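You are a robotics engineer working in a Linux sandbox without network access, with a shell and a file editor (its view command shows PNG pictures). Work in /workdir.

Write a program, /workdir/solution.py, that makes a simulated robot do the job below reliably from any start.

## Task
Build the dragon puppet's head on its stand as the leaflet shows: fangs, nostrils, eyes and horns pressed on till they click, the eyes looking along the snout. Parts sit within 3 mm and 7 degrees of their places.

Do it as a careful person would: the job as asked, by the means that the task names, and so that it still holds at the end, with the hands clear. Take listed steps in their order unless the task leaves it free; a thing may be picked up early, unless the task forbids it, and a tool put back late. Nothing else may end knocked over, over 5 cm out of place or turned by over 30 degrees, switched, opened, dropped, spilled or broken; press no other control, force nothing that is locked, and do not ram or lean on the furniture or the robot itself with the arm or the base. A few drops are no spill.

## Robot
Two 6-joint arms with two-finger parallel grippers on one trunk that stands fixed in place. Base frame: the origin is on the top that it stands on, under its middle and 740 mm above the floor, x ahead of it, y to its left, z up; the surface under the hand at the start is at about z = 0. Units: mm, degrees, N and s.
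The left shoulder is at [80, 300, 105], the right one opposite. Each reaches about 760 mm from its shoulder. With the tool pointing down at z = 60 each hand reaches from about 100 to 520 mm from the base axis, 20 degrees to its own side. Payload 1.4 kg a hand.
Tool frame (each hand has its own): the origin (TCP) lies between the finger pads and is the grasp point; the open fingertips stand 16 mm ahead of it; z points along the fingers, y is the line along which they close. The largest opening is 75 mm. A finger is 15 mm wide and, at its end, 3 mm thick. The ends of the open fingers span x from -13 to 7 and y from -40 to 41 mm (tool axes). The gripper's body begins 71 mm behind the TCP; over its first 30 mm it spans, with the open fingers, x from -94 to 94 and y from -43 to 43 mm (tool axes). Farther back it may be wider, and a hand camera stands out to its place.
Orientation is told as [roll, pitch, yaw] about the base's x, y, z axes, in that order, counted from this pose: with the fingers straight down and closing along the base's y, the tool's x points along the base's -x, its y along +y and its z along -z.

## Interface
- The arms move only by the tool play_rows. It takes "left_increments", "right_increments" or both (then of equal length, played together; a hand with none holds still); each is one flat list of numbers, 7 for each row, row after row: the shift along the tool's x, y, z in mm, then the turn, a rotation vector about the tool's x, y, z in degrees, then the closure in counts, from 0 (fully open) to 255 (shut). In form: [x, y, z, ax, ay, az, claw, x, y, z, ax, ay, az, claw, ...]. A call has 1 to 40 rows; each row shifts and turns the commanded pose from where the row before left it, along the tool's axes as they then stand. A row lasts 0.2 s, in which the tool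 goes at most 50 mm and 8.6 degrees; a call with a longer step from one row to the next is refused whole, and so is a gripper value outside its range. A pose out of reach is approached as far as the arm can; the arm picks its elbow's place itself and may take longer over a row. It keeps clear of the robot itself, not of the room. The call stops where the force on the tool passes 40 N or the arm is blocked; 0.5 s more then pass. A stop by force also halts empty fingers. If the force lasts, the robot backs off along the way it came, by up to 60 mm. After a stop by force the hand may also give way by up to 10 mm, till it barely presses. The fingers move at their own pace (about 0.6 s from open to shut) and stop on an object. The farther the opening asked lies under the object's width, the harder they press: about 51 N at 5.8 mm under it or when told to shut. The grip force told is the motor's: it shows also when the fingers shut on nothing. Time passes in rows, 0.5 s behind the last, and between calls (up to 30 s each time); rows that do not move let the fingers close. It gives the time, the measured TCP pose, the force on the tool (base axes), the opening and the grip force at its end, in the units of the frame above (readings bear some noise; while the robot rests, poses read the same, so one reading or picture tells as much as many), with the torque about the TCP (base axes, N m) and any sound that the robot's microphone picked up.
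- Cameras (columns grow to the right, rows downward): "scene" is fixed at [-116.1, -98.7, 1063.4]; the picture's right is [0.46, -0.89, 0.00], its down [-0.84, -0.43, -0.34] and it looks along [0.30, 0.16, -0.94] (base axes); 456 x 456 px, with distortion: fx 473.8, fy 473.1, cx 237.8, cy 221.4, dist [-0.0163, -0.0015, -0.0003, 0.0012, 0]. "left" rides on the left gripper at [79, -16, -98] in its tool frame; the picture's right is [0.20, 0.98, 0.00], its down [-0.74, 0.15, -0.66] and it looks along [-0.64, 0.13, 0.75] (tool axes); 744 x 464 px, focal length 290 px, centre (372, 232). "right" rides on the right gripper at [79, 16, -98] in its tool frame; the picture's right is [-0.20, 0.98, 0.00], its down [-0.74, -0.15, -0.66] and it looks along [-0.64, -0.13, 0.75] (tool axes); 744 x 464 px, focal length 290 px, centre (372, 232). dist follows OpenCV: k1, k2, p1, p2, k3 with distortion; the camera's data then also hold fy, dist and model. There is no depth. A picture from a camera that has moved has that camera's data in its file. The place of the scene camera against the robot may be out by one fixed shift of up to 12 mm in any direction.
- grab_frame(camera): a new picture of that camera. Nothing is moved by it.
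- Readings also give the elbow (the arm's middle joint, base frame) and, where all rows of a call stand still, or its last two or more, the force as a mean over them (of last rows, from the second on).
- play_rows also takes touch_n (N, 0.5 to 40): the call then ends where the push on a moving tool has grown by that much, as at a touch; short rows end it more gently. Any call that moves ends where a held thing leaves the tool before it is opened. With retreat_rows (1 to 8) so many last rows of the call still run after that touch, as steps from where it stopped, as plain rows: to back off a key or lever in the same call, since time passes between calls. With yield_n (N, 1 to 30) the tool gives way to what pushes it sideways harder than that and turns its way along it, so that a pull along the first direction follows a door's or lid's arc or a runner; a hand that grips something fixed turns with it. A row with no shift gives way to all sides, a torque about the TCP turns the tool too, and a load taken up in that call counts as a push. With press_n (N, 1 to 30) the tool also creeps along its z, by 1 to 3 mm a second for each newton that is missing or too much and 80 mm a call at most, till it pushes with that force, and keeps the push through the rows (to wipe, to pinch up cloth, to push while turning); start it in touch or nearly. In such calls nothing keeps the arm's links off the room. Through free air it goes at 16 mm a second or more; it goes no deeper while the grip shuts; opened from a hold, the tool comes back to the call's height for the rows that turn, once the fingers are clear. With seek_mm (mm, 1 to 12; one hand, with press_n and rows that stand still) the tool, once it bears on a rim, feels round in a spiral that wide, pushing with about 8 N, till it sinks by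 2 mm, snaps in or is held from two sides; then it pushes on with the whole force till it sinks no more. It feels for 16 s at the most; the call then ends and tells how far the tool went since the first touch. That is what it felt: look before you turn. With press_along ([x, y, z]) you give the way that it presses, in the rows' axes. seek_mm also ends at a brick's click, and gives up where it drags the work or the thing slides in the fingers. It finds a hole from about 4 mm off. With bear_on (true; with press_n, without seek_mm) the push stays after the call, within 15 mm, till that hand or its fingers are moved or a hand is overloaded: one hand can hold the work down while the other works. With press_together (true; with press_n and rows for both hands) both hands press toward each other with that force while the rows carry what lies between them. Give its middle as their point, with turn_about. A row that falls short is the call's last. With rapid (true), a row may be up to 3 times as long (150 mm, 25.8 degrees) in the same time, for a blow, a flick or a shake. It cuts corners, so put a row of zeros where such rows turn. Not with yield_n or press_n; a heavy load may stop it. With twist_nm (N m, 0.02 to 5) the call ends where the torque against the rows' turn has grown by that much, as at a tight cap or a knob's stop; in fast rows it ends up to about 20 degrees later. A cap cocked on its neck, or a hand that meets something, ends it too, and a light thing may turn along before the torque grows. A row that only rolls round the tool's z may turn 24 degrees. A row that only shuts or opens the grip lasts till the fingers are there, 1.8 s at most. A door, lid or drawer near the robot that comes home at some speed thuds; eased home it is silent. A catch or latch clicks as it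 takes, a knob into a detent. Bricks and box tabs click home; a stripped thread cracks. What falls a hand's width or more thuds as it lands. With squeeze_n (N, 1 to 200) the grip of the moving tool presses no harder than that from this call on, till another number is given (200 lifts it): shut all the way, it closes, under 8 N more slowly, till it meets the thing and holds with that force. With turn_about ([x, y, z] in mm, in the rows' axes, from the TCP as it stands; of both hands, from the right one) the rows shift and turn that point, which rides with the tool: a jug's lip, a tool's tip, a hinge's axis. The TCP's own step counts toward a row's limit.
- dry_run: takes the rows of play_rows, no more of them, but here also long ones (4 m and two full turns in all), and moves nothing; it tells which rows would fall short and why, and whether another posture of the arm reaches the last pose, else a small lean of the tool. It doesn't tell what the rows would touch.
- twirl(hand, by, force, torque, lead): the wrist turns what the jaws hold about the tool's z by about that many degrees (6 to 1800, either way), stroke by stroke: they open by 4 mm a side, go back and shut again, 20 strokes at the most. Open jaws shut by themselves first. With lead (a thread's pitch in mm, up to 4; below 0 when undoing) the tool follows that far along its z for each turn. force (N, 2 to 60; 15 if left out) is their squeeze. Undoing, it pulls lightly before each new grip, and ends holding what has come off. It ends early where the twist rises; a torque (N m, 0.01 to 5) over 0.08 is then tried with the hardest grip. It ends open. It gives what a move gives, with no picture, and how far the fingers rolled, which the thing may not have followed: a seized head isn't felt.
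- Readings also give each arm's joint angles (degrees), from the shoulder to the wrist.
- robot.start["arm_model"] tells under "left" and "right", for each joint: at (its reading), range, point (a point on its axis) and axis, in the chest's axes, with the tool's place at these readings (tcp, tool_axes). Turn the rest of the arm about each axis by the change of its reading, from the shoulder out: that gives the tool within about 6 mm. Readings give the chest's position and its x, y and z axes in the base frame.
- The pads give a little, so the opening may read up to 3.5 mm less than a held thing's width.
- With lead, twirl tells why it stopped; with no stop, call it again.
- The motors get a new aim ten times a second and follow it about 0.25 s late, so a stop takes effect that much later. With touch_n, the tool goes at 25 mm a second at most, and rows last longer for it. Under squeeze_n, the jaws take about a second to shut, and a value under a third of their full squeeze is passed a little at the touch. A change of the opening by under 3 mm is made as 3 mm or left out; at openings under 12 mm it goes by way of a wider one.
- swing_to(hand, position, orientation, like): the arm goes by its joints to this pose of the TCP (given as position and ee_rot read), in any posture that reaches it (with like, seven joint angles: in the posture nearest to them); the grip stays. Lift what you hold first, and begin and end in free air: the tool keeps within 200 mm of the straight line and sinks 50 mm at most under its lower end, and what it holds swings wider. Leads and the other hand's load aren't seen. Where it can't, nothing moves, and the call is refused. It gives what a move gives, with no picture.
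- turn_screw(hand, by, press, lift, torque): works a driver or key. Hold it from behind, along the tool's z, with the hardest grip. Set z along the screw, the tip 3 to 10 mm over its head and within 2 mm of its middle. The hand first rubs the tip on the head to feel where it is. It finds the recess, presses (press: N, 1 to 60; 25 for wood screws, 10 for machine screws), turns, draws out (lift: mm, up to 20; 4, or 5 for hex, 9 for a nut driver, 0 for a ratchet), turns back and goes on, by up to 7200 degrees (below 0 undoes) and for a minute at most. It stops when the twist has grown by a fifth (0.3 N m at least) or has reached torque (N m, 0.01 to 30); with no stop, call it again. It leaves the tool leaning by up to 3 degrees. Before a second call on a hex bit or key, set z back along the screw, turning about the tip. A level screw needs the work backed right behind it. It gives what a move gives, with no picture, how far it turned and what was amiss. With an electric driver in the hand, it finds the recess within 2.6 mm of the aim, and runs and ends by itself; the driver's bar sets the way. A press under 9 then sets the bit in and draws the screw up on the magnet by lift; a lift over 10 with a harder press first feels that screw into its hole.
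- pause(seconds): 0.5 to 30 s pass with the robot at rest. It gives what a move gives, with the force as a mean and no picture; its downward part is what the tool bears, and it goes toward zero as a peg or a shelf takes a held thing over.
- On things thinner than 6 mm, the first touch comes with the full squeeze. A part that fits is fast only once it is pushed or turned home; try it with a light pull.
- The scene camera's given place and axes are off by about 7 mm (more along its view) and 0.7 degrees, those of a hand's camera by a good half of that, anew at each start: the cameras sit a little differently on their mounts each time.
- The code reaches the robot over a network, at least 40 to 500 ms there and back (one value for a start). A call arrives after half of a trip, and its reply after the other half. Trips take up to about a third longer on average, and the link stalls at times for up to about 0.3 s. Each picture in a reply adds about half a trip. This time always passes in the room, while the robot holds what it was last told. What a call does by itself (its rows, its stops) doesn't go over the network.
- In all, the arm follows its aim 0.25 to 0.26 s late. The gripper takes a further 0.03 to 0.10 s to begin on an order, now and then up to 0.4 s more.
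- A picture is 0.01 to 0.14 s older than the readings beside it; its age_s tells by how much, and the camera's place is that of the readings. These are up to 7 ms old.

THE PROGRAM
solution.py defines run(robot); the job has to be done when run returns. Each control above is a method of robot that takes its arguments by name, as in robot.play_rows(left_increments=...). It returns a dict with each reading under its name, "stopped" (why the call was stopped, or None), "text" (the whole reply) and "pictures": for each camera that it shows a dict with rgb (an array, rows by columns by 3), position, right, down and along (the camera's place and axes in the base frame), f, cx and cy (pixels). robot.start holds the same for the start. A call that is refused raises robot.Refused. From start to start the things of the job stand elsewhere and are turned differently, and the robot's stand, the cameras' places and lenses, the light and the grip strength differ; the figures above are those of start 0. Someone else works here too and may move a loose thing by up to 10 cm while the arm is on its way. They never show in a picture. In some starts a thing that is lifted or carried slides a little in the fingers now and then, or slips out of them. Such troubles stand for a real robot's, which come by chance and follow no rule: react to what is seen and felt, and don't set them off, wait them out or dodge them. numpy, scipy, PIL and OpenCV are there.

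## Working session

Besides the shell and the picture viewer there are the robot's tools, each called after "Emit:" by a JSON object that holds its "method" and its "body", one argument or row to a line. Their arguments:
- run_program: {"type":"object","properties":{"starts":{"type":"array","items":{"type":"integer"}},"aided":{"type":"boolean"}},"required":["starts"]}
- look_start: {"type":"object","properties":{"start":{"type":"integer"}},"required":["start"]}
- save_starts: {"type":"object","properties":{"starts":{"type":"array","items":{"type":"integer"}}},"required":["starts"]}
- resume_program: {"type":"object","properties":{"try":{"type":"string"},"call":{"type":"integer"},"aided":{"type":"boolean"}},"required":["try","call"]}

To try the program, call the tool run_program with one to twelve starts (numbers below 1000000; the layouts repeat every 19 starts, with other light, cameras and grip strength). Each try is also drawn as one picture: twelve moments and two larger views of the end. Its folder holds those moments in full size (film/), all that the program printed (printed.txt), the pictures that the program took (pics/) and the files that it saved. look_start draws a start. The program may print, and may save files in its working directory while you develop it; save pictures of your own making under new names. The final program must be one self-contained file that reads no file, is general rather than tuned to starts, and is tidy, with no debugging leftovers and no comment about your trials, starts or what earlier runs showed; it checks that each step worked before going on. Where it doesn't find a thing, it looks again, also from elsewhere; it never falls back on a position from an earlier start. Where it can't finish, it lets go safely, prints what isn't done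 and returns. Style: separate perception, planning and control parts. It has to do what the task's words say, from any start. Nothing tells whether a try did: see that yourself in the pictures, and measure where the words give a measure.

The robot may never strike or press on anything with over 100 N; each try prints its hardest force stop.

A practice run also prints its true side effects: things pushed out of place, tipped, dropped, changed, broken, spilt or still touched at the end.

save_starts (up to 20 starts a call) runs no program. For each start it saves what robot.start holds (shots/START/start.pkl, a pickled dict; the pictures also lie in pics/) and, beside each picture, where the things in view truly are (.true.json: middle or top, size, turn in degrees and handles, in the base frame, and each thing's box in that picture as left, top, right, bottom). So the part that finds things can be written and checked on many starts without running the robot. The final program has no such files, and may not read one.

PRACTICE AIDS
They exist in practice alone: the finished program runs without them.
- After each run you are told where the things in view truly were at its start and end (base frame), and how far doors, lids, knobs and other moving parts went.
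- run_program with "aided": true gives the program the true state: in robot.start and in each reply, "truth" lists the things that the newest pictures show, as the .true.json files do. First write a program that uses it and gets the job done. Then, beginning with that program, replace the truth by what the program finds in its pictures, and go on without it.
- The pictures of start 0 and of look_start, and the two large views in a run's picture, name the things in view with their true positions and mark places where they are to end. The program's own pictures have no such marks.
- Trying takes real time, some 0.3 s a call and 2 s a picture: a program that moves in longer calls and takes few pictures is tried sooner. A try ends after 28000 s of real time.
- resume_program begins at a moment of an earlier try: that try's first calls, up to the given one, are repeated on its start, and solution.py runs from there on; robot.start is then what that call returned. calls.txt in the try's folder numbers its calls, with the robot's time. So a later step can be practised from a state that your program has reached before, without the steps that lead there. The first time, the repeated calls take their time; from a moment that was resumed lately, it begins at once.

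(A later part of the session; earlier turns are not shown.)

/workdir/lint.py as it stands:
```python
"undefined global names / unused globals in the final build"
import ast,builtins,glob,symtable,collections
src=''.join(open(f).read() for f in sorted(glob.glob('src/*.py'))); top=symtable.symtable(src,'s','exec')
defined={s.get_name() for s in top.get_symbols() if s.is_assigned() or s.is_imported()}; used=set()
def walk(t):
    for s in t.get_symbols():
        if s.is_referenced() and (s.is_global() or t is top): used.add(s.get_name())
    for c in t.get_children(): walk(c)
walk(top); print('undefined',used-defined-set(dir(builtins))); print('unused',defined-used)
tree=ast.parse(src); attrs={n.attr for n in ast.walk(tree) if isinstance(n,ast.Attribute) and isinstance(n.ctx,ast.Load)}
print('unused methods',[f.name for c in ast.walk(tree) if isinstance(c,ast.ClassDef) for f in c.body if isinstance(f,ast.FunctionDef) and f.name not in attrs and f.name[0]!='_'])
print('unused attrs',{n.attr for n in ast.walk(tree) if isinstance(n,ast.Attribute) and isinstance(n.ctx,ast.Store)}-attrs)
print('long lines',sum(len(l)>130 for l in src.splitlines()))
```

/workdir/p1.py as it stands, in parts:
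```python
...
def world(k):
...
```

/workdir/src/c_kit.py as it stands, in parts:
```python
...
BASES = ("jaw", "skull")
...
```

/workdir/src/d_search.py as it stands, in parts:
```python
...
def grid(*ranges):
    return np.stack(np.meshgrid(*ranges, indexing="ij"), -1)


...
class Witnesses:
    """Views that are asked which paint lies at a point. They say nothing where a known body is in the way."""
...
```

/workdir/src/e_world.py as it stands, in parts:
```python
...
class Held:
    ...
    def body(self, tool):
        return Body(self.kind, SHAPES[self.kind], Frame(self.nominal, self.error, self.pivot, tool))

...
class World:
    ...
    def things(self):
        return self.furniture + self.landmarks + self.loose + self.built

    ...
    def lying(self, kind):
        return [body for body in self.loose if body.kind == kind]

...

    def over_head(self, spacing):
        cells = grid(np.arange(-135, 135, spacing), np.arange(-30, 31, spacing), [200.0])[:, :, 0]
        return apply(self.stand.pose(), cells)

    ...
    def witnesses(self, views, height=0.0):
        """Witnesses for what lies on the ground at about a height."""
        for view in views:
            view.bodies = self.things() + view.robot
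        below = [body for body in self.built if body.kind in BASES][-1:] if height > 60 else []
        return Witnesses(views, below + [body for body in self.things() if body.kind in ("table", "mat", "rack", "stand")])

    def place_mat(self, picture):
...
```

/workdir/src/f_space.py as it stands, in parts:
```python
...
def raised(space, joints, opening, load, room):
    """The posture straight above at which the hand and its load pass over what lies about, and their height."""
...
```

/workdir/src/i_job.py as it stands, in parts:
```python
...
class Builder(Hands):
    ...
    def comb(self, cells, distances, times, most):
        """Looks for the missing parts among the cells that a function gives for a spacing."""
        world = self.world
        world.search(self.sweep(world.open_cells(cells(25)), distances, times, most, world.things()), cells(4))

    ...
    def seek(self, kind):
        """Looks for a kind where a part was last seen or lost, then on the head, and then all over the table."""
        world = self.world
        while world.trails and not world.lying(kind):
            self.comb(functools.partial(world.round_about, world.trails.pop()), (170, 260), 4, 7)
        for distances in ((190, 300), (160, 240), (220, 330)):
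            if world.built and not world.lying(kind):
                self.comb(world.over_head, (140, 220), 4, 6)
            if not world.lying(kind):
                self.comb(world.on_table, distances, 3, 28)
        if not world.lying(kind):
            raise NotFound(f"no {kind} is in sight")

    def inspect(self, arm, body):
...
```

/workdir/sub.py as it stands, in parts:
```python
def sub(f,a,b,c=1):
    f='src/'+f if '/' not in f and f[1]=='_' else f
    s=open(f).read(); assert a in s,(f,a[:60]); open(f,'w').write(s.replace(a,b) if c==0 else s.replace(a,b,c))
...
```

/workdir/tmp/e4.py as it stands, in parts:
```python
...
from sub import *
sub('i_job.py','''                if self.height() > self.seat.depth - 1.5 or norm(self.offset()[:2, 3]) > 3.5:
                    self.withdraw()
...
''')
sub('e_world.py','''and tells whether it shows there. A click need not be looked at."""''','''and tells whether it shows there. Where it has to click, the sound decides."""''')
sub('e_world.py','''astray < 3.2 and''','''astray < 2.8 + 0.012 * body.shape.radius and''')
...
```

```bash
cd /workdir && cat src/c_kit.py && cat sv.py tail_b.py build.sh
```

```text
# Paints: a line of tints (redness, blueness) from end to end, its width, the darkest and the brightest.
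PAINTS = {
    "black": ((0.02, -0.02), (0.25, -0.33), 0.13, 4, 90),
    "blue": ((-0.22, 0.29), (-0.08, 0.17), 0.10, 12, 160),
    "brass": ((0.25, -0.68), (0.32, -1.50), 0.13, 12, 255),
    "green": ((-0.24, -0.35), (-0.55, -0.80), 0.16, 12, 255),
    "iris": ((0.26, -0.70), (0.35, -1.80), 0.15, 25, 255),
    "lime": ((-0.06, -0.50), (-0.05, -1.30), 0.13, 20, 255),
    "olive": ((-0.03, -0.48), (-0.05, -1.10), 0.12, 20, 255),
    "orange": ((0.56, -0.70), (0.72, -1.20), 0.15, 20, 255),
    "peg": ((0.18, -0.30), (0.32, -0.55), 0.17, 30, 255),
    "pink": ((0.45, 0.00), (0.70, -0.03), 0.11, 30, 255),
    "purple": ((0.34, 0.15), (0.46, 0.66), 0.16, 15, 255),
    "red": ((0.80, -0.06), (1.40, -0.07), 0.18, 15, 255),
    "scarlet": ((0.80, -0.42), (1.30, -0.22), 0.22, 15, 255),
    "shaded": ((0.19, -0.30), (0.32, -0.56), 0.09, 30, 150),
    "slate": ((-0.01, 0.04), (0.12, -0.15), 0.08, 15, 130),
    "steel": ((0.00, 0.00), (0.12, -0.15), 0.09, 40, 255),
    "white": ((-0.02, 0.02), (0.13, -0.19), 0.08, 55, 255),
    "wood": ((0.16, -0.29), (0.31, -0.54), 0.09, 25, 255),
    "yellow": ((0.17, -0.68), (0.30, -1.30), 0.13, 20, 255),
}

MAT_TOP, MAT_HALF = 9.0, np.array([146.7, 426.6])
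TABLE_BEYOND = (-300.0, 420.0, -645.0, 590.0)
POST_TOP, JAW_FLOOR, JAW_TOP, SNOUT_TOP, SKULL_TOP = 55.3, 18.3, 38.2, 39.0, 57.1
FANG_PEGS = [(x, y) for y in (-16.5, 16.5) for x in (55.6, 95.6)]
TONGUE_PEGS = [(27.7, 0.0), (82.7, 0.0)]
NOSTRIL_PEGS = [(105.6, -12.5), (105.6, 12.5)]
EYE_PEGS = [(-0.3, -15.0), (-0.3, 15.0)]
HORN_PEGS = [(-39.3, -17.0), (-39.3, 17.0)]
EYE_MIDDLE, GAZE = 14.6 * Z, turn(-15 * Y) @ X


def pegs(places, floor, height):
    profile = [(2.4, floor), (2.4, floor + height - 0.8), (1.8, floor + height)]
    return [Hull(lathe(profile, x, y, 16), "peg") for x, y in places]


def hole(outline, z, paint):
    return Mark(level(outline[::-1], z), Z, paint)


def bore(paint, x=0.0):
    return facing_mark(circle(2.7, count=16)[::-1], [x, 0, 0], -Z, paint)


def mirrored(half):
    return half + [(-x, z) for x, z in half[-2::-1]]


def plate(half, paint, cores):
    """An upright 4 mm plate, from one half of its outline and the convex pieces that fill it."""
    x, z = np.array(mirrored(half), float).T
    faces = [Mark(np.c_[-s * x, np.full(len(x), 2.0 * s), z], s * Y, paint, closed=False) for s in (1, -1)]
    return Shape([Hull([(x, y, z) for x, z in core for y in (-2, 2)]) for core in cores], faces)


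def stand_shape():
    posts = [Hull(lathe([(13.9, 14.2), (13.9, POST_TOP)], x), "wood") for x in (-60, 60)]
    pins = [Hull(lathe([(3.9, POST_TOP), (3.9, 64), (3.1, 65)], x), "steel") for x in (-60, 60)]
    return Shape([Hull(slab(-99.9, 99.9, 44.9, 0, 14.2, 15.2, 15.2, 2.2, 2.2), "slate")] + posts + pins)


def jaw_shape():
    hulls = [Hull(slab(-120, 119.9, 26.0, 0, JAW_FLOOR, 8.5, 18.2, 3.9, 3.3), "olive"),
             Hull(slab(-120, 7.6, 25.9, 15.8, JAW_TOP, 5.9, 5.9, 0.3, 0.8), "green")]
    mouth = level(np.roll(rounded(0, 111.7, 22.5, 1, 14.1), -14, 0), JAW_FLOOR)[6:-6]
    marks = [Mark(mouth, Z, "pink", closed=False), hole(rectangle(-111.8, -78.4, -15.3, 15.3), JAW_TOP, "green")]
    marks += [facing_mark(circle(3.2, count=16)[::-1], [-95.2, s * 25.9, 28.2], s * Y, "green") for s in (1, -1)]
    return Shape(hulls + pegs(FANG_PEGS, JAW_FLOOR, 5.6) + pegs(TONGUE_PEGS, JAW_FLOOR, 7.6), marks)


def skull_shape():
    hulls = [Hull(slab(-124.2, 18.4, 28.0, 17.6, SKULL_TOP, 8.5, 8.5, 3.2, 4.4), "green"),
             Hull(slab(0, 123.8, 25.2, 17.2, SNOUT_TOP, 4, 19.1, 2.8, 2.2), "green"),
             Hull(block(-116.3, -83.7, -14.9, 14.9, 0, 18), "wood")]
    hulls += [Hull([(x, y, z) for x, z in ((14, low), (28 - 0.7 * (low - 39), low), (28 - 0.7 * (high - 39), high), (14, high))
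                    for y in (-19, 19)]) for low, high in ((39, 42), (42, 46), (46, 50), (50, 56))]
    hulls += pegs(NOSTRIL_PEGS, SNOUT_TOP, 7.0) + pegs(EYE_PEGS + HORN_PEGS, SKULL_TOP, 6.8)
    slots = [rectangle(-113.5, -109.1, -18.2, 18.2)] + [rectangle(-84.8, -63.8, y - 2.2, y + 2.2) for y in (-18, 18)]
    marks = [hole(rectangle(31.3, 88.3, -2.1, 2.1), SNOUT_TOP, "green")] + [hole(s, SKULL_TOP, "green") for s in slots]
    return Shape(hulls, marks)


def eye_shape():
    ball = [(11.9 * math.sin(a), 14.6 - 11.9 * math.cos(a)) for a in np.radians(np.linspace(45, 175, 12))]
    marks = [bore("white"), facing_mark(circle(7.0), EYE_MIDDLE + 9.6 * GAZE, GAZE, "iris"),
             facing_mark(circle(4.1)[::-1], EYE_MIDDLE + 11.7 * GAZE, GAZE, "iris")]
    return Shape([Hull(lathe(ball), "white"), Hull(lathe([(9.5, 0), (9.5, 7)]), "white")], marks)


def frill_shape():
    spikes = [((46.3, 58.2)[k % 2] * math.cos(k * math.pi / 14), 13.2 + (46.3, 58.2)[k % 2] * math.sin(k * math.pi / 14))
              for k in range(1, 8)]
    return plate([(17.9, 0), (17.9, 11.8)] + spikes, "scarlet",
                 [rectangle(-17, 17, 0, 20), mirrored([(17, 13), (54, 26), (43, 48), (24, 63), (0, 68)])])


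def finger_shape(s):
    tip = np.vstack([block(-4.9, 6.6, -0.2 * s, 2.6 * s, 13.7, 13.7), block(-33.4, 6.7, 0.6 * s, 8.2 * s, -18, -18)])
    middle = np.vstack([block(-36, 8.5, -0.5 * s, 10 * s, -16, -16), block(-60, 8.5, -0.5 * s, 20 * s, -41, -41)])
    root = np.vstack([block(-60, 8.5, 0, 20 * s, -41, -41), block(-94, 8.5, -2 * s, 28 * s, -52, -71)])
    return Shape([Hull(tip, "black"), Hull(middle), Hull(root)])


EAR_OUTLINE = [(10, 0), (10, 9), (13.9, 23.9), (9, 37.7), (0, 47.7)]
CREST_TIPS = [(-18.7, 32), (0, 36.8), (18.7, 32)]
SHAPES = {
    "table": Shape([Hull(block(-400, 1000, -1200, 1200, -100, 0))]),
    "mat": Shape([Hull(block(-MAT_HALF[0] - 3, MAT_HALF[0] + 3, -MAT_HALF[1] - 3, MAT_HALF[1] + 3, -9, -0.1))],
                 [Mark(level(rectangle(-MAT_HALF[0], MAT_HALF[0], -MAT_HALF[1], MAT_HALF[1]), 0.0), Z, "blue")]),
    "stand": stand_shape(),
    "rack": Shape([Hull(block(-99.8, 99.8, -42.2, 42.2, 0, 11.9), "wood")]),
    "leaflet": Shape([Hull(block(0, 3, -210, 210, 2, 299), "white"), Hull(block(3, 40, -190, 190, 20, 280))]),
    "jaw": jaw_shape(),
    "skull": skull_shape(),
    "tongue": Shape([Hull(slab(-61.7, 61.7, 7.9, 0, 9.1, 2, 7.4, 0.6, 0.6), "red")],
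                    [hole(circle(2.7, x, count=16), 9.1, "red") for x in (-48.3, 6.7)] + [bore("red", x) for x in (-48.3, 6.7)]),
    "fang": Shape([Hull(lathe([(6, 0), (6, 9), (4.4, 13.1), (1.2, 17.9)]), "white")], [bore("white")]),
    "pin": Shape([Hull(lathe([(7.9, 46.8), (7.9, 61.7), (7.1, 62.5)]), "yellow"),
                  Hull(lathe([(1.5, 0), (2.5, 1.5), (2.5, 46.8)]), "brass")]),
    "crest": plate([(28, 0), (28, 21.7), (18.7, 32.7), (9.3, 21.7), (0, 37.6)], "orange",
                   [rectangle(-27.5, 27.5, 0, 21.5)] + [[(x - 8.8, 21), (x + 8.8, 21), (x, z)] for x, z in CREST_TIPS]),
    "nostril": Shape([Hull(lathe([(7.5, 0), (7.9, 3.8), (7.9, 8.8), (5.9, 12)]), "lime")],
                     [hole(circle(3.7), 12.0, "lime"), bore("lime")]),
    "eye": eye_shape(),
    "ear": plate(EAR_OUTLINE, "purple", [np.multiply(mirrored(EAR_OUTLINE), [0.95, 0.98])]),
    "horn": Shape([Hull(lathe([(8, 0), (8, 15.6), (5.9, 30.5), (1.5, 51.8)]), "yellow")], [bore("yellow")]),
    "frill": frill_shape(),
}

FINGERS = {s: finger_shape(s) for s in (1, -1)}
PALM = Shape([Hull(block(-94, 7, -44, 44, -88, -68)), Hull(lathe([(30, -150), (30, -88)], -TCP_OFFSET, count=12)),
              Hull(block(-93, -70, -20, 20, -112, -88))])
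CAMERA_BOX = {side: Shape([Hull(block(72, 101, y - 14, y + 14, -124, -95)), Hull(block(-15, 75, -17, 17, -126, -112))])
              for side, y in (("left", -16), ("right", 16))}
LINKS = [Shape([Hull(lathe([(radius, -radius), (radius, length + radius)], count=10))])
         for radius, length in ((50, UPPER_ARM), (42, FOREARM), (48, WRIST))]
MAST = Shape([Hull(lathe([(52, 0), (52, 1000)], count=12))])
PEDESTAL = Shape([Hull(lathe([(56, 0), (56, 150)], count=12)), Hull(block(-40, 40, -105, 105, 0, 6))])
FINGERTIP, FULL_OPENING = 15.4, 75.0


def leaning(*angles):
    """Own directions that point up when a thing is tipped about its y axis by these angles."""
    return [turn(angle * Y) @ Z for angle in angles]


def rolled(*angles):
    return [turn(angle * X) @ Z for angle in angles]


# How a kind is looked for: the paints of its bulk, its own directions that may point up, the heights
# over the ground at which it may lie, and heights at which its paint then shows.
Looks = collections.namedtuple("Looks", "paints ups lifts levels")
LOOKS = {
    "stand": Looks(("slate",), [Z], [0], [10]),
    "rack": Looks(("wood",), [Z], [0], [8]),
    "skull": Looks(("green",), rolled(*range(0, 360, 18)) + leaning(-5), [0, 8], [20, 35]),
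    "jaw": Looks(("green", "olive", "pink"), rolled(0, 20, -20, 90, -90, 180), [0, 7], [10, 25]),
    "tongue": Looks(("red",), rolled(0, 90), [0], [5, 12]),
    "frill": Looks(("scarlet",), rolled(0, 90), [0, -9], [2, 20]),
    "crest": Looks(("orange",), rolled(0, 90), [0, -9], [2, 8]),
    "ear": Looks(("purple",), rolled(0, 90), [0, -9], [2, 14]),
    "pin": Looks(("yellow", "brass"), leaning(83, 90, 180), [0, 6], [8, 14]),
    "horn": Looks(("yellow",), leaning(0, 90, 98), [0], [7, 14]),
    "eye": Looks(("white", "iris"), leaning(0, 70, 100, 135, 180), [0], [13]),
    "nostril": Looks(("lime",), leaning(0, 90, 180), [0], [6]),
    "fang": Looks(("white",), leaning(0, 90, 112), [0], [6]),
}
# How many of a thing's first pieces have flat tops that parts may come to lie on.
FLAT_TOPS = {"mat": 1, "rack": 1, "stand": 1, "jaw": 2, "skull": 2}
BASES = ("jaw", "skull")
PLATES = ("crest", "ear", "frill")
SPUN = ("fang", "pin", "nostril", "horn")
TURNED = SPUN + ("eye",)
LOOK_ALIKES = (("skull",), ("jaw",), ("tongue",), ("frill",), ("crest",), ("ear",), ("pin", "horn"), ("nostril",),
               ("eye", "fang"))

# Where a part belongs: on which base, at which pose on it, how deep it goes in, and whether it has to click.
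Seat = collections.namedtuple("Seat", "kind base pose depth clicks")
SEATS = [
    Seat("jaw", "stand", pose(None, [-7.6, 0, POST_TOP]), 9.7, False),
    Seat("tongue", "jaw", pose(None, [76.0, 0, JAW_FLOOR]), 7.6, False),
    *(Seat("fang", "jaw", pose(None, [x, y, JAW_FLOOR]), 5.6, True) for x, y in FANG_PEGS),
    Seat("skull", "jaw", pose(None, [5.0, 0, 21.0]), 17.2, False),
    Seat("pin", "jaw", pose(turn(-90 * X), [-95.2, -20.9, 28.2]), 46.8, False),
    Seat("crest", "skull", pose(None, [61.0, 0, SNOUT_TOP - 9.6]), 9.6, False),
    *(Seat("nostril", "skull", pose(None, [x, y, SNOUT_TOP]), 7.0, True) for x, y in NOSTRIL_PEGS),
    *(Seat("eye", "skull", pose(None, [x, y, SKULL_TOP]), 6.8, True) for x, y in EYE_PEGS),
    *(Seat("ear", "skull", pose(None, [-74.3, y, SKULL_TOP - 9.6]), 9.6, False) for y in (-18, 18)),
    *(Seat("horn", "skull", pose(None, [x, y, SKULL_TOP]), 6.8, True) for x, y in HORN_PEGS),
    Seat("frill", "skull", pose(turn(90 * Z), [-110.7, 0, SKULL_TOP - 9.6]), 9.6, False),
]
COUNTS = collections.Counter(seat.kind for seat in SEATS)


def patch(x, y, z):
    """Points 2 mm apart or less over the given spans (or single values)."""
    spans = [np.linspace(*span, int(abs(span[1] - span[0]) / 2) + 2) if np.ndim(span) else [span] for span in (x, y, z)]
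    return np.array(list(itertools.product(*spans)))


# Where a part may be gripped: along which of its axes the fingers close, its width
# there, the points midway between the pads, how many of them make a firm grip, and what speaks against the place.
Zone = collections.namedtuple("Zone", "across width points enough drawback")
ZONES = {
    "jaw": [Zone(Y, 52.0, patch((-45, 5), 0, (4, 36)), 110, 0), Zone(Y, 52.0, patch((-110, 0), 0, (4, 36)), 110, 1),
            Zone(Z, 38.2, patch((-70, 3), (-21, 21), 19.1), 90, 0.5)],
    "skull": [Zone(Y, 56.0, patch((-75, -15), 0, (22, 52)), 110, 0), Zone(Y, 56.0, patch((-115, 10), 0, (22, 52)), 110, 1),
              Zone(Z, 39.7, patch((-80, -5), (-23, 23), 37.2), 90, 0.5), Zone(Z, 21.8, patch((35, 95), (-22, 22), 28.1), 90, 1)],
    "tongue": [Zone(Y, 15.8, patch((-14, 14), 0, (1, 8)), 26, 0), Zone(Y, 15.8, patch((-58, 50), 0, (1, 8)), 22, 1.5),
               Zone(Z, 9.1, patch((-55, 50), (-7, 7), 4.55), 30, 1)],
    "fang": [Zone(Y, 12.0, patch(0, 0, (0.5, 9)), 4, 0), Zone(Z, 17.9, patch((-0.5, 0.5), (-0.5, 0.5), 9), 4, 3)],
    "pin": [Zone(Y, 15.8, patch(0, 0, (47.5, 61.5)), 5, 0), Zone(Y, 5.0, patch(0, 0, (8, 44)), 6, 1),
            Zone(Z, 62.5, patch((-0.5, 0.5), (-0.5, 0.5), 31.2), 4, 4)],
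    "nostril": [Zone(Y, 15.8, patch(0, 0, (2.5, 8.8)), 4, 0), Zone(Z, 12.0, patch((-3, 3), (-3, 3), 6), 18, 1.5)],
    "eye": [Zone(Y, 23.8, patch(0, 0, (10.6, 18.6)), 6, 0)],
    "horn": [Zone(Y, 16.0, patch(0, 0, (1, 15.6)), 5.5, 0)],
    "crest": [Zone(Y, 4.0, np.vstack([patch((-14, 14), 0, (11, 21)), patch((-3, 3), 0, (23, 31))]), 45, 0),
              Zone(Y, 4.0, np.vstack([patch((-27, 27), 0, (1, 21)), patch((16, 22), 0, (23, 27)), patch((-22, -16), 0, (23, 27))]), 45, 0.7),
              Zone(X, 56.0, patch(0, (-1, 1), (1, 21)), 9, 1)],
    "ear": [Zone(Y, 4.0, patch((-8, 8), 0, (16, 38)), 50, 0), Zone(X, 27.8, patch(0, (-1, 1), (21, 27)), 8, 1)],
    "frill": [Zone(Y, 4.0, patch((-14, 14), 0, (25, 57)), 70, 0), Zone(Y, 4.0, patch((-42, 42), 0, (15, 39)), 70, 1),
              Zone(X, 35.8, patch(0, (-1, 1), (1, 9)), 10, 1)],
}


# The height in a part that comes level with the face of its seat.
SHOULDERS = {"tongue": 0, "fang": 0, "pin": 46.8, "nostril": 0, "eye": 0, "horn": 0, "crest": 9.6, "ear": 9.6, "frill": 9.6}

# Where a hand may hold a base down while a part is pressed on beyond the stand's front post, or its rear one.
HOLDS = {("jaw", 1): patch((-68, -35), (-3, 3), JAW_TOP), ("jaw", -1): patch((-20, 0), (-3, 3), JAW_TOP),
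         ("skull", 1): patch((-95, -50), (-2, 2), SKULL_TOP),
         ("skull", -1): np.vstack([patch((40, 70), y, SNOUT_TOP) for y in (-13, 13)])}

# The directions that point up when a kind is put down, each with how far askew (degrees) it still falls into place.
RESTS = {"jaw": [(Z, 0)], "skull": [(*leaning(-4.6), 0)], "tongue": [(Z, 0)], "pin": [(*leaning(84), 20)],
         "fang": [(Z, 26), (Z, 26), (X, 14)], "nostril": [(Z, 30), (Z, 30), (X, 16)],
         "eye": [(Z, 20), (Z, 20), (*leaning(80), 20)], "horn": [(Z, 16), (Z, 16), (*leaning(98), 20)],
         "crest": [(Z, 0), (Y, 0)], "ear": [(Y, 0)], "frill": [(Y, 0)]}


def sameness(kind):
    """The half turns that leave a kind as it was."""
    if kind == "tongue":
        return [np.eye(4), turned_about(np.eye(4), turn(180 * X), SHAPES[kind].centre)]
    return [np.eye(4), pose(turn(180 * Z))] if kind in PLATES + ("stand", "rack") else [np.eye(4)]
"sv.py RUN.. : the survey of a logged try, done anew offline"
import sys,json; from rp import *
def survey_views(run):
    r=Replay(run); cks=sorted(glob.glob(r.dir+'/ck_*'),key=lambda f:int(f.split('ck_')[1].split('_')[0])); n=int(cks[0].split('ck_')[1].split('_')[0])
    old=resume(run,cks[0])[0]; first=r.log[0][2]
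    def pic(c):
        j=json.load(open(f'{r.dir}/pics/000_{c}.json')); return dict(j,rgb=cv2.imread(f'{r.dir}/pics/000_{c}.png')[:,:,::-1])
    start=dict(first,pictures={c:pic(c) for c in ('left','right','scene')})
    w=World(start)
    for s in SIDES: w.errors[s].mount=old.world.errors[s].mount
    w.place_mat(start['pictures']['scene']); arms={s:Arm(None,s,first) for s in SIDES}; views=[]
    for i in range(n):
        d=r.reply(i)
        if r.log[i][0]=='play_rows':
            for a in arms.values(): a.read(d)
        else: s=r.log[i][1]['camera']; views.append(w.hand_view(d['pictures'][s],arms[s],arms[OTHER[s]]))
    return w,views
if __name__=='__main__':
    for run in sys.argv[1:]:
        w,views=survey_views(run); t=time.time(); w.take_in(views)
        print(run,f'{time.time()-t:.0f}s',*[f'{b.kind[:3]}{b.merit*100:.0f}' for b in w.landmarks[1:]+w.loose],dict(w.missing()))
import builtins,time
_T0=time.time(); _LIMIT=75*60; _F=[None]; _EV=[]
def print(*a,**k):
    if _F[0] is None: _F[0]=open('trace.txt','a')
    builtins.print(*a,**k,file=_F[0],flush=True)
def _wrap(cls,name,after=None,before=None):
    f=getattr(cls,name)
    def g(s,*a,**k):
        if before: before(s,*a)
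        r=f(s,*a,**k)
        if after: after(s,r,*a)
        return r
    setattr(cls,name,g)
_B=[None]; _P=[]
def _show(f,tag):
    o=f.offset(); say(f.hands,' ',tag,o[:3,3].round(1),turn_vector(o).round(1),'F',f.arm.force.round(),f.hands.rig.sounds or '')
def _plan(s,c,*a): say(_B[0],s.kind,c.side,c.to,round(c.cost,1),'lean',round(angle_between((c.start@c.grip.tools)[:3,2],-Z)),round(angle_between((c.goal@c.grip.tools)[:3,2],-Z)),'w',c.grip.widths,c.grip.openings,'at',c.start[:3,3].round(),'to',c.goal[:3,3].round())
_wrap(Fitting,'align',lambda f,r:_show(f,'aligned')); _wrap(Fitting,'lower',lambda f,r:_show(f,'lowered')); _wrap(Fitting,'wiggle',lambda f,r,h:_show(f,'wiggled'))
_wrap(Fitting,'press',lambda f,r:(_show(f,'pressed'),print('    ',*_P),_P.clear()))
_wrap(Arm,'push',lambda s,r,*a:_P.append(f'{s.side[0]}{norm(s.force):.0f}@{forward(s.side,s.joints)[0][2,3]:.1f}'))
_wrap(CarryPlanner,'plan',_plan); _wrap(CarryPlanner,'plan_press',_plan)
_wrap(Hands,'nudge',before=lambda b,body,side,tool,shift:say(b,'NUDGE',body.kind,side,body.centre().round(),shift.round()))
_wrap(Builder,'sweep',lambda b,r,*a:say(b,'SWEPT',len(r)))
_wrap(World,'search',lambda w,r,*a:print('  missing',dict(w.missing())))
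_wrap(World,'lose',lambda w,r,*a:say(_B[0],'LOST',a[0],a[1].round()))
def _heard(s,r,*a):
    if r.get('heard') and r['heard']!='snap' or r.get('stopped'): say(_B[0],'EVENT',r.get('heard'),r.get('stopped'))
_wrap(Rig,'call',_heard)
_bs=best_start
def best_start(views,bodies,error,*a,**k):
    e=error.expected.copy(); _bs(views,bodies,error,*a,**k)
    if not np.array_equal(e,error.expected): say(_B[0],'JUMP',bodies[0].kind,len(views),(error.expected-e).round(1))
_wrap(World,'find_load',lambda w,r,side,views,anchors:anchors and say(_B[0],'  found',np.round(r,2),w.held[side].error.value.round(1)))
_wrap(Fitting,'insert',lambda f,r:_show(f,'inserted'))
_wrap(World,'forget',lambda w,r,b:say(_B[0],'FORGET',b.kind))
def _index(seat): return [i for i,s in enumerate(SEATS) if s is seat][0]
def _before(b,seat):
    checkpoint(b,f's{_index(seat)}')
    if time.time()-_T0>_LIMIT: raise TimeoutError('dev limit')
_wrap(Builder,'advance',before=_before)
def through(b,last=99):
    _B[0]=b; w=b.world
    try:
        if w.stand is None: b.survey()
        for seat in b.undone():
            if _index(seat)>last: return
            n=b.rig.robot.n
            try: b.mount(seat); _EV.append(f'{seat.kind[:2]}{b.rig.robot.n-n}')
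            except Trouble as t:
                say(b,'GAVE UP',t); _EV.append(f'{seat.kind.upper()}!{b.rig.robot.n-n}'); b.leave()
                if seat.kind in ('jaw','skull'): return
        b.review_head(); b.leave()
    except Exception as e:
        _EV.append(repr(e)[:80]); raise
    finally: builtins.print(*_EV,f'{(time.time()-_T0)/60:.0f}min')
run=guarded(lambda b,extra:through(b))
#!/bin/sh
# usage: build.sh [tail [checkpoint.bin]]
if [ -z "$1" ]; then cat src/*.py > solution.py; else cat src/*.py devlog.py $1 > solution.py; fi
if [ -n "$2" ]; then echo "STATE='$(base64 -w0 $2)'" >> solution.py; fi
python3 -m py_compile solution.py
```

```bash
cd /workdir && export OMP_NUM_THREADS=1 OPENBLAS_NUM_THREADS=1 && cat > tmp/e5.py <<'EOF'
from sub import *
sub('e_world.py','''        below = [body for body in self.built if body.kind in BASES][-1:] if height > 60 else []
        return Witnesses(views, below + [body for body in self.things() if body.kind in ("table", "mat", "rack", "stand")])
''','''        raised = [body for body in self.things() if body.kind in ("stand",) + BASES and body not in self.loose]
        below = raised[-1:] if height > 60 else raised[:1] if height > 22.5 else []
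        return Witnesses(views, below + [body for body in self.things() if body.kind in ("table", "mat", "rack")])
''')
sub('e_world.py','''    def over_head(self, spacing):
        cells = grid(np.arange(-135, 135, spacing), np.arange(-30, 31, spacing), [200.0])[:, :, 0]
''','''    def over_stand(self, height, spacing):
        cells = grid(np.arange(-135, 135, spacing), np.arange(-40, 41, spacing), [height])[:, :, 0]
''')
sub('i_job.py','''        """Looks for a kind where a part was last seen or lost, then on the head, and then all over the table."""''',
'''        """Looks for a kind where a part was last seen or lost, and then on the head, the table and the stand's foot."""''')
sub('i_job.py','''            if world.built and not world.lying(kind):
                self.comb(world.over_head, (140, 220), 4, 6)
            if not world.lying(kind):
                self.comb(world.on_table, distances, 3, 28)
''','''            if world.built and not world.lying(kind):
                self.comb(functools.partial(world.over_stand, 200.0), (140, 220), 4, 6)
            if not world.lying(kind):
                self.comb(world.on_table, distances, 3, 28)
            if world.built and not world.lying(kind):
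                self.comb(functools.partial(world.over_stand, 15.0), (140, 220), 4, 6)
''')
EOF
PYTHONPATH=. python3 tmp/e5.py; grep -n "over_head" src/*.py; (timeout 500 python3 sv.py 025_start3 > tmp/sv3.txt 2>&1 &) ; timeout 500 python3 sv.py 025_start13; sleep 5; cat tmp/sv3.txt
```

```text
025_start13 63s lea51 sta74 rac64 sku64 jaw78 ton86 fri62 cre78 ear93 ear92 hor92 hor72 pin60 nos76 nos50 fan80 fan78 fan76 fan66 eye65 eye38 {}
025_start3 59s lea57 sta76 rac65 sku59 jaw69 ton91 fri59 cre86 ear95 ear73 hor86 hor83 pin79 nos74 nos59 fan85 fan82 fan66 fan64 eye58 eye38 {}
```

```bash
cd /workdir && sed -i 's/world.over_stand, 15.0/world.over_stand, 24.0/' src/i_job.py && sed 's/through(b))/through(b,2))/' tail_b.py > tmp/tail_s.py && ./build.sh tmp/tail_s.py && python3 lint.py | head; cat devlog.py
```

```text
undefined set()
unused {'finger_shape', 'run'}
unused methods []
unused attrs set()
long lines 9


import pickle,io,base64,zlib,os,traceback,time
np.set_printoptions(suppress=True,linewidth=190,precision=2)
class Recorder:
    def __init__(s,robot,n=0): s._r=robot; s.start=robot.start; s.Refused=robot.Refused; s.log=[]; s.n=n
    def __getattr__(s,name):
        f=getattr(s._r,name)
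        def g(**k):
            d=f(**k); s.n+=1; s.log.append((name,k,{a:(b if a!='pictures' else {c:{x:y for x,y in p.items() if x!='rgb'} for c,p in b.items()}) for a,b in d.items()})); return d
        return g
def _named():
    d={k:v for k,v in globals().items() if isinstance(v,(type,Shape))}
    d.update({'S'+k:v for k,v in SHAPES.items()}); d.update({f'T{k}':v for k,v in enumerate(SEATS)}); return d
def dump_state(b,extra=None):
    ids={id(v):k for k,v in _named().items()}; ids[id(b.rig.robot)]='robot'
    class P(pickle.Pickler):
        def persistent_id(s,o): return ids.get(id(o))
    f=io.BytesIO(); P(f).dump((b,extra,b.rig.robot.n,RANDOM.bit_generator.state)); return zlib.compress(f.getvalue())
def load_state(data,robot):
    d=_named(); d['robot']=robot
    class U(pickle.Unpickler):
        def persistent_load(s,k): return d[k]
    b,extra,n,rs=U(io.BytesIO(zlib.decompress(data))).load(); robot.n=n; RANDOM.bit_generator.state=rs; return b,extra
def checkpoint(b,name,extra=None): open(f'ck_{b.rig.robot.n}_{name}.bin','wb').write(dump_state(b,extra))
def overlay(view,found,centre,r,s,text=''):
    im=(255*(np.clip(view.image,0,255)/255.)**.7).astype(np.uint8)[:,:,::-1]
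    c=np.clip(np.round(centre),r,view.size-r).astype(int); im=cv2.resize(im[c[1]-r:c[1]+r,c[0]-r:c[0]+r],(s,s),interpolation=cv2.INTER_CUBIC); k=s/(2*r)
    for o in found:
        if o.view is not view: continue
        px=view.project(apply(o.body.pose(),o.local))[0]
        for u,t,a in zip(px,o.trust,o.agreeing()):
            cv2.circle(im,tuple(np.round(((u-c+r+.5)*k-.5)*4).astype(int)),3,(0,255,0) if a else (0,255,255) if t>0 else (0,0,255),-1,cv2.LINE_AA,2)
    im=np.ascontiguousarray(im[::-1,::-1]); cv2.putText(im,text,(3,12),0,.42,(255,255,255),1,cv2.LINE_AA); return im
def say(b,*a): print(f'[{b.rig.robot.n}]',*a)
def instrument(b):
    fit=World.fit
    def f(w,views,bodies,*a,**k):
        found=fit(w,views,bodies,*a,**k); n=b.rig.robot.n
        for i,v in enumerate(views):
            if not hasattr(v,'shown'): v.shown=n,i
            if v.shown[0]!=n or not v.loads+bodies: continue
            t=(v.loads+bodies)[0]; px,d=v.project(t.centre()); r=int(np.clip(v.focal/max(d,30)*(t.shape.radius*1.1+14),40,230))
            ag=' '.join(f'{o.body.kind[:3]}{agreement([o])*100:.0f}' for o in found if o.view is v and o.body.kind!='finger')
            cv2.imwrite(f'ov_{n:04d}_{v.shown[1]}.jpg',overlay(v,found,px,r,330,f'{n} {v.tool.errors.side[0]} {ag}'))
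        return found
    World.fit=f
def begin(robot):
    r=Recorder(robot)
    if 'STATE' in globals(): b,extra=load_state(base64.b64decode(STATE),r)
    else: b,extra=Builder(r),None
    instrument(b); return b,extra
def guarded(f):
    def run(robot):
        b,extra=begin(robot); t=time.process_time()
        try: f(b,extra)
        except Exception: print(traceback.format_exc()[-900:]); print(b.rig.robot.log[-1][2]['text'][:600] if b.rig.robot.log else '')
        finally:
            checkpoint(b,'end'); pickle.dump(b.rig.robot.log,open('log.pkl','wb')); print('cpu',round(time.process_time()-t),'calls',b.rig.robot.n)
    return run
```

Emit:
{"method": "run_program", "body": {
  "starts": [7,15],
  "aided": true
}}

```text
start 7: the program ran to its end; ended at 1631 s after 661 calls; force stops 0; side effects: none; picture: runs/026_start7/film.png
truly, at the start (base frame, mm): lower jaw middle [345.0, 372.0, 28.0], turned -90.0 degrees; red tongue middle [255.0, 425.0, 14.0], turned -90.0 degrees; dragon skull middle [440.0, 379.0, 44.0], turned -90.0 degrees; yellow locking pin middle [292.0, -15.0, 15.0], turned -166.0 degrees; orange snout crest middle [410.0, -145.0, 31.0], turned -90.0 degrees; red neck frill middle [465.0, -195.0, 48.0], turned -90.0 degrees; purple ear middle [410.0, -220.0, 36.0], turned -90.0 degrees; purple ear middle [410.0, -270.0, 36.0], turned -90.0 degrees; white fang middle [287.0, 322.0, 15.0], turned 30.0 degrees; white fang middle [250.0, 215.0, 18.0], turned -90.0 degrees; white fang middle [212.0, 329.0, 15.0], turned 28.0 degrees; lime nostril middle [375.0, -326.0, 15.0], turned 51.0 degrees; round eye middle [89.0, -164.0, 13.0], turned -78.0 degrees; yellow horn middle [219.0, -319.0, 16.0], turned -168.0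 degrees; lime nostril middle [222.0, -249.0, 15.0], turned -53.0 degrees; round eye middle [319.0, -116.0, 22.0], turned -144.0 degrees
truly, at the end (base frame, mm): lower jaw middle [370.0, 87.0, 83.0], turned -90.0 degrees; red tongue middle [369.0, 162.0, 87.0], turned -89.0 degrees; dragon skull middle [440.0, 379.0, 44.0], turned -90.0 degrees; yellow locking pin middle [292.0, -15.0, 15.0], turned -166.0 degrees; orange snout crest middle [410.0, -145.0, 31.0], turned -90.0 degrees; red neck frill middle [465.0, -195.0, 48.0], turned -90.0 degrees; purple ear middle [410.0, -220.0, 36.0], turned -90.0 degrees; purple ear middle [410.0, -270.0, 36.0], turned -90.0 degrees; white fang middle [326.0, 284.0, 14.0], turned -53.0 degrees; white fang middle [191.0, -14.0, 9.0], turned -106.0 degrees; white fang middle [392.0, 128.0, 88.0], turned -16.0 degrees; white fang middle [223.0, 313.0, 15.0], turned -58.0 degrees; lime nostril middle [375.0, -326.0, 15.0], turned 51.0 degrees; round eye middle [89.0, -164.0, 13.0], turned -78.0 degrees; yellow horn middle [219.0, -318.0, 15.0], turned 131.0 degrees; lime nostril middle [222.0, -249.0, 15.0], turned -53.0 degrees
ja99 to169 FANG!345 27min

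start 15: the program ran to its end; ended at 718 s after 291 calls; force stops 0; side effects: none; picture: runs/026_start15/film.png
truly, at the start (base frame, mm): lower jaw middle [368.0, 229.0, 28.0], turned -81.0 degrees; red tongue middle [255.0, 225.0, 14.0], turned -90.0 degrees; dragon skull middle [475.0, 182.0, 43.0], turned 83.0 degrees; yellow locking pin middle [269.0, -289.0, 15.0], turned 156.0 degrees; orange snout crest middle [410.0, -345.0, 31.0], turned -90.0 degrees; red neck frill middle [465.0, -395.0, 48.0], turned -90.0 degrees; purple ear middle [410.0, -420.0, 36.0], turned -90.0 degrees; purple ear middle [410.0, -470.0, 36.0], turned -90.0 degrees; white fang middle [224.0, 93.0, 15.0], turned 30.0 degrees; white fang middle [289.0, 152.0, 15.0], turned -29.0 degrees; white fang middle [193.0, -197.0, 6.0], turned -70.0 degrees; white fang middle [218.0, -160.0, 15.0], turned 80.0 degrees; lime nostril middle [202.0, -485.0, 15.0], turned -162.0 degrees; round eye middle [206.0, -286.0, 22.0], turned -54.0 degrees; yellow horn middle [386.0, -506.0, 15.0], turned -23.0 degrees; round eye middle [188.0, -380.0, 13.0], turned -180.0 degrees
truly, at the end (base frame, mm): lower jaw middle [370.0, -113.0, 83.0], turned -90.0 degrees; red tongue middle [370.0, -36.0, 87.0], turned -90.0 degrees; dragon skull middle [475.0, 182.0, 43.0], turned 83.0 degrees; yellow locking pin middle [269.0, -289.0, 15.0], turned 156.0 degrees; orange snout crest middle [410.0, -345.0, 31.0], turned -90.0 degrees; red neck frill middle [465.0, -395.0, 48.0], turned -90.0 degrees; purple ear middle [410.0, -420.0, 36.0], turned -90.0 degrees; purple ear middle [410.0, -470.0, 36.0], turned -90.0 degrees; white fang middle [224.0, 93.0, 15.0], turned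 30.0 degrees; white fang middle [386.0, -57.0, 91.0], turned -18.0 degrees; white fang middle [193.0, -197.0, 6.0], turned -70.0 degrees; white fang middle [218.0, -160.0, 15.0], turned 80.0 degrees; lime nostril middle [202.0, -485.0, 15.0], turned -162.0 degrees; round eye middle [206.0, -286.0, 22.0], turned -54.0 degrees; yellow horn middle [386.0, -506.0, 15.0], turned -23.0 degrees; lime nostril middle [121.0, -424.0, 6.0], turned 159.0 degrees
ja96 to64 fa84 13min
```

```bash
cd /workdir && cat runs/026_start7/trace.txt | cut -c1-200; echo; cat runs/026_start15/trace.txt | cut -c1-200
```

```text
[47] SWEPT 22
  missing {}
  missing {}
REVIEW jaw65/1.0
[54] jaw left seat 0.5 lean 10 10 w 52.0 66.0 at [334. 375.   8.] to [361.  90.  64.]
jaw: the jaw is no longer there
REVIEW jaw-5/1.0 jaw58/1.0
[65] jaw left seat 5.2 lean 10 1 w 52.0 70.0 at [366. 369.   7.] to [361.  90.  64.]
[88]   found [0.08 0.55] [ 1.9 -0.4  0.8 -1.5 -0.8  3.2]
[108]   aligned [ 1.4  1.1 11.6] [ 1.4 -0.   0.2] F [-2.  1. -2.] 
[111]   wiggled [-0.1 -1.8 10.5] [-0.8  0.1 -0.3] F [-1.  2.  0.] 
[112]   lowered [ 0.4 -1.7 10.1] [-0.9  0.4 -0. ] F [-1.  0.  1.] 
[114]   found [0.09 0.35] [ 3.  -0.5  1.  -1.3 -0.9  4.6]
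[136]   aligned [-1.1  0.8 12.3] [0.2 0.3 0.1] F [-1. -0. -2.] 
[139]   wiggled [ 0.8 -0.5  4.8] [-0.1 -0.2 -0.2] F [-1.  1. -2.] 
[140]   lowered [ 1.4 -0.6  1. ] [-0.1 -0.2 -0.1] F [-0.  1. -1.] 
[142]   inserted [ 1.2 -2.   1.1] [-2.2 -1.5  0.5] F [-0.  1. -1.] 
CHECK jaw 0.56 [-0.6 -0.5  0.5 -0.6  1.   0.3] 2.6 [-0.3  0.6 -0.2 -3.1 -2.7 -2.6]
REVIEW tongue79/1.0
[154] tongue left seat 3.4 lean 2 1 w 15.8 29.8 at [247. 426.  18.] to [363. 165.  89.]
tongue: the tongue is not in the grip
REVIEW tongue80/1.0
[176] tongue left seat 4.1 lean 2 1 w 15.8 29.8 at [244. 430.   9.] to [363. 165.  80.]
tongue: the tongue is not in the grip
REVIEW tongue77/1.0
[199] tongue left seat 5.0 lean 33 33 w 15.8 29.8 at [245. 426.   8.] to [363. 165.  80.]
tongue: the tongue is not in the grip
REVIEW tongue74/1.0
[224] tongue left seat 5.8 lean 1 1 w 15.8 29.8 at [251. 427.   9.] to [363. 165.  80.]
tongue: the tongue is no longer there
REVIEW tongue64/1.0 tongue61/1.0
[235] tongue left seat 6.8 lean 2 2 w 15.8 24.8 at [253. 428.  17.] to [363. 165.  89.]
[252] tongue left seat 0.9 lean 2 3 w 15.8 24.8 at [254. 430.  35.] to [363. 165.  89.]
[256]   found [0.11 0.48] [-0.3  0.9  2.2 -1.  -0.5 -2.1]
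[279]   aligned [-0.9 -0.6 10.8] [-0.3  0.3 -0. ] F [-1.  1. -1.] 
[282]   wiggled [-1.2 -2.3  8.7] [-1.1  0.7  0.1] F [-0.  2.  3.] 
[283]   lowered [-0.7 -2.7  8.7] [-1.3  0.7  0.1] F [0. 0. 4.] 
[285]   found [0.08 0.23] [ 0.1  1.2  1.8 -1.9 -0.3  0.6]
[285]   inserted [ 1.8 -2.2  5.5] [-1.5  0.8  1. ] F [0. 0. 4.] 
[290]   pressed [ 0.1 -1.7  5.6] [-1.7  0.8  0.8] F [-0.  0. -0.] 
     l6@115.4 l10@114.9 l14@114.1 l18@113.1 l0@116.3
CHECK tongue 0.26 [-0.1 -1.  -1.4  1.3 -4.  -2.7] 5.9 [-0.3 -0.3  0.1  0.2  0.7  1.5]
[294] tongue left seat 3.8 lean 0 0 w 15.8 29.8 at [362. 165.  81.] to [362. 165.  81.]
CHECK tongue 0.42 [ 2.6 -0.1  0.6 -0.1  0.5  0.8] 1.8 [-1.1 -0.2 -0.4  1.   3.2  0.2]
tongue: the tongue is not in the grip
REVIEW fang85/1.0
[321] fang left seat 2.4 lean 0 0 w 12.0 26.0 at [241. 220.   6.] to [376. 146.  80.]
[345]   found [0.23 0.45] [ 0.1  0.1  0.  -0.  -0.3 -1.6]
[351]   aligned [ 0.3 -0.5  8.1] [-0.2  0.6 -0.1] F [-2.  1.  0.] 
[352]   lowered [ 0.3 -1.3  3. ] [-0.4  0.1  0.2] F [1. 0. 5.] 
[354]   inserted [ 0.6 -1.9  3.1] [-0.7 -0.5  0.2] F [1. 0. 5.] 
[362]   pressed [ 1.  -1.3  3. ] [-0.6 -0.7  0.2] F [-0.  0.  0.] 
     l8@111.5 l13@110.7 l16@110.1 l22@109.4 l26@108.0 l29@103.7 l34@102.3 l1@111.9
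CHECK fang 0.05 [ 0.1  0.1 -0.  -4.5  1.2 -1.3] 4.9 [-0.5 -0.4  0.1  0.5  0.6  1.5]
CHECK fang 0.03 [-0.3  0.3 -0.1 -2.3  0.2 -1. ] 2.5 [-0.5 -0.4  0.1 -0.9  1.9  0.9]
CHECK fang 0.03 [ 0.2  0.5 -0.  -2.1 -0.2 -0.4] 2.2 [-0.5 -0.4 -0.  -0.2  2.1  0.5]
[375] FORGET fang
REVIEW fang44/1.0 fang46/1.0
[382] fang left seat 3.5 lean 40 42 w 12.0 26.0 at [170.  25.  -4.] to [377. 144.  81.]
fang: the fang is not in the grip
REVIEW fang4/1.0
fang: the fang is not where it was
REVIEW fang54/0.0 fang33/1.0
[415] fang left ground 9.1 lean 14 48 w 12.0 26.0 at [271. 319.  11.] to [263.  90.  12.]
fang: the fang is not in the grip
REVIEW fang65/0.0 eye16/1.0? fang41/-0.1
[439] fang left ground 7.9 lean 15 48 w 12.0 26.0 at [196. 327.  12.] to [249. 178.  12.]
fang: the fang is not in the grip
REVIEW fang25/-0.1 eye17/1.0? fang66/0.0
[459] fang left ground 12.5 lean 14 49 w 12.0 21.0 at [272. 312.  14.] to [ 250. -102.   12.]
fang: the fang is not in the grip
REVIEW fang79/-0.0
[483] fang left ground 10.5 lean 20 48 w 12.0 26.0 at [198. 325.  14.] to [295. 437.  12.]
fang: the fang is not in the grip
REVIEW fang6/0.1 eye12/1.0? fang62/-0.0
[503] fang left ground 12.9 lean 34 33 w 12.0 21.0 at [277. 303.  13.] to [278. 442.  15.]
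fang: the fang is not in the grip
REVIEW fang62/0.0 eye14/1.0? fang62/0.0
[526] fang left ground 12.4 lean 26 40 w 12.0 26.0 at [197. 324.  14.] to [295. 437.  12.]
fang: the fang is not in the grip
REVIEW fang75/0.0
[546] fang left ground 13.1 lean 1 0 w 17.9 31.9 at [277. 304.  13.] to [335. 474.  15.]
fang: the fang is not in the grip
REVIEW fang4/0.0 fang24/1.0
fang: the fang is not where it was
REVIEW fang69/0.0
[571] fang left ground 13.8 lean 24 0 w 17.9 31.9 at [279. 304.  12.] to [ 218. -112.   15.]
fang: the fang is not in the grip
REVIEW fang1/0.0
fang: the fang is not where it was
[611] SWEPT 7
  missing {'fang': 2}
REVIEW fang80/-0.3
[619] fang left ground 11.0 lean 25 33 w 12.0 26.0 at [308. 285.  16.] to [217.  68.  16.]
fang: the fang is not in the grip
REVIEW fang82/0.0
[644] fang left ground 12.9 lean 1 0 w 17.9 31.9 at [205. 311.  12.] to [351. 445.  15.]
fang: the fang is not in the grip
[660] GAVE UP the fang is not in place
cpu 188 calls 661

[47] SWEPT 22
  missing {}
  missing {}
REVIEW jaw49/1.0 jaw50/1.0
[53] jaw right seat 1.0 lean 44 44 w 52.0 66.0 at [377. 229.   9.] to [ 381. -112.   65.]
[74] EVENT None stopped in row 12 (right hand): the held thing left the tool; the commanded pose is now the measured one
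jaw: the right arm was stopped: stopped in row 12 (right hand): the held thing left the tool; the commanded pose is now the measured one
[74] LOST right [426.  60. 106.]
[91] SWEPT 7
  missing {}
REVIEW jaw70/0.9
[98] jaw left seat 0.7 lean 45 38 w 52.0 66.0 at [385. 188.  21.] to [ 381. -112.   65.]
[123]   found [0.56 0.7 ] [-0.2 -0.1 -0.1 -0.3  0.1 -0. ]
[135]   aligned [-0.2 -0.3 12.3] [-0.3 -0.1  0. ] F [ 1. -1. -1.] 
[137]   lowered [-0.2 -0.1 -0.1] [-0.   0.1  0. ] F [-1. -0. -2.] 
[139]   inserted [-0.3 -0.8  0. ] [0.3 0.  0. ] F [-1. -0. -2.] 
CHECK jaw 0.66 [ 1.  -0.2  0.  -0.5 -0.4 -0.7] 1.7 [-0.3 -0.5 -0.  -0.4 -0.6  0.1]
REVIEW tongue88/1.0
[151] tongue left seat 4.7 lean 11 11 w 15.8 24.8 at [263. 225.  10.] to [379. -35.  83.]
[173]   found [0.41 0.05] [-0.4 -0.3  0.1 -0.6 -0.   0. ]
[175]   found [0.43 0.05 0.07] [-0.6 -0.4  0.1 -0.4 -0.  -0.3]
[177]   found [0.46 0.05 0.03 0.33] [-0.3 -0.  -0.1 -0.3  0.  -0.5]
[199]   aligned [-0.3  0.6 10.4] [ 0.2 -0.   0.1] F [-4.  5. -3.] 
[201]   lowered [0.3 0.9 0.9] [ 0.1  0.1 -0.1] F [ 1. -2.  2.] 
[203]   inserted [-0.6  0.1 -1.2] [ 1.3 -0.1  0.2] F [ 1. -2.  2.] 
CHECK tongue 0.44 [ 3.4  0.2  0.2 -0.4  0.1 -1.4] 2.1 [ 0.9 -0.5 -0.1  0.3 -0.9 -0.6]
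REVIEW fang77/0.0
[215] fang left ground 7.4 lean 13 50 w 12.0 26.0 at [302. 161.  16.] to [255. -50.  12.]
REVIEW fang82/1.0
[249] fang right seat 2.7 lean 15 15 w 12.0 26.0 at [257. -50.  11.] to [397. -55.  83.]
[272]   found [0.29 0.4 ] [-0.1 -0.1  0.  -0.7  0.  -0.1]
[278]   aligned [-0.4 -0.2  8. ] [-0.5  0.1 -0. ] F [-0. -1. -1.] 
[279]   lowered [0.2 0.3 1.2] [-0.2  0.1  0. ] F [1. 2. 2.] 
[281]   inserted [0.2 0.3 1.3] [-0.   0.1  0. ] F [1. 2. 2.] 
[287]   pressed [ 0.6 -0.8 -0.6] [-0.2  0.2 -0.1] F [-0. -1. -2.] ['snap']
     r6@101.4 r11@100.5 r16@99.0 r22@98.0 r24@93.5 r2@100.3
CHECK fang 0.52 [-0.4 -0.4 -0.2  0.2  0.3  0.6] 0.7 [ 0.7 -0.4 -0.  -0.5 -0.5 -0.5]
cpu 115 calls 291
```

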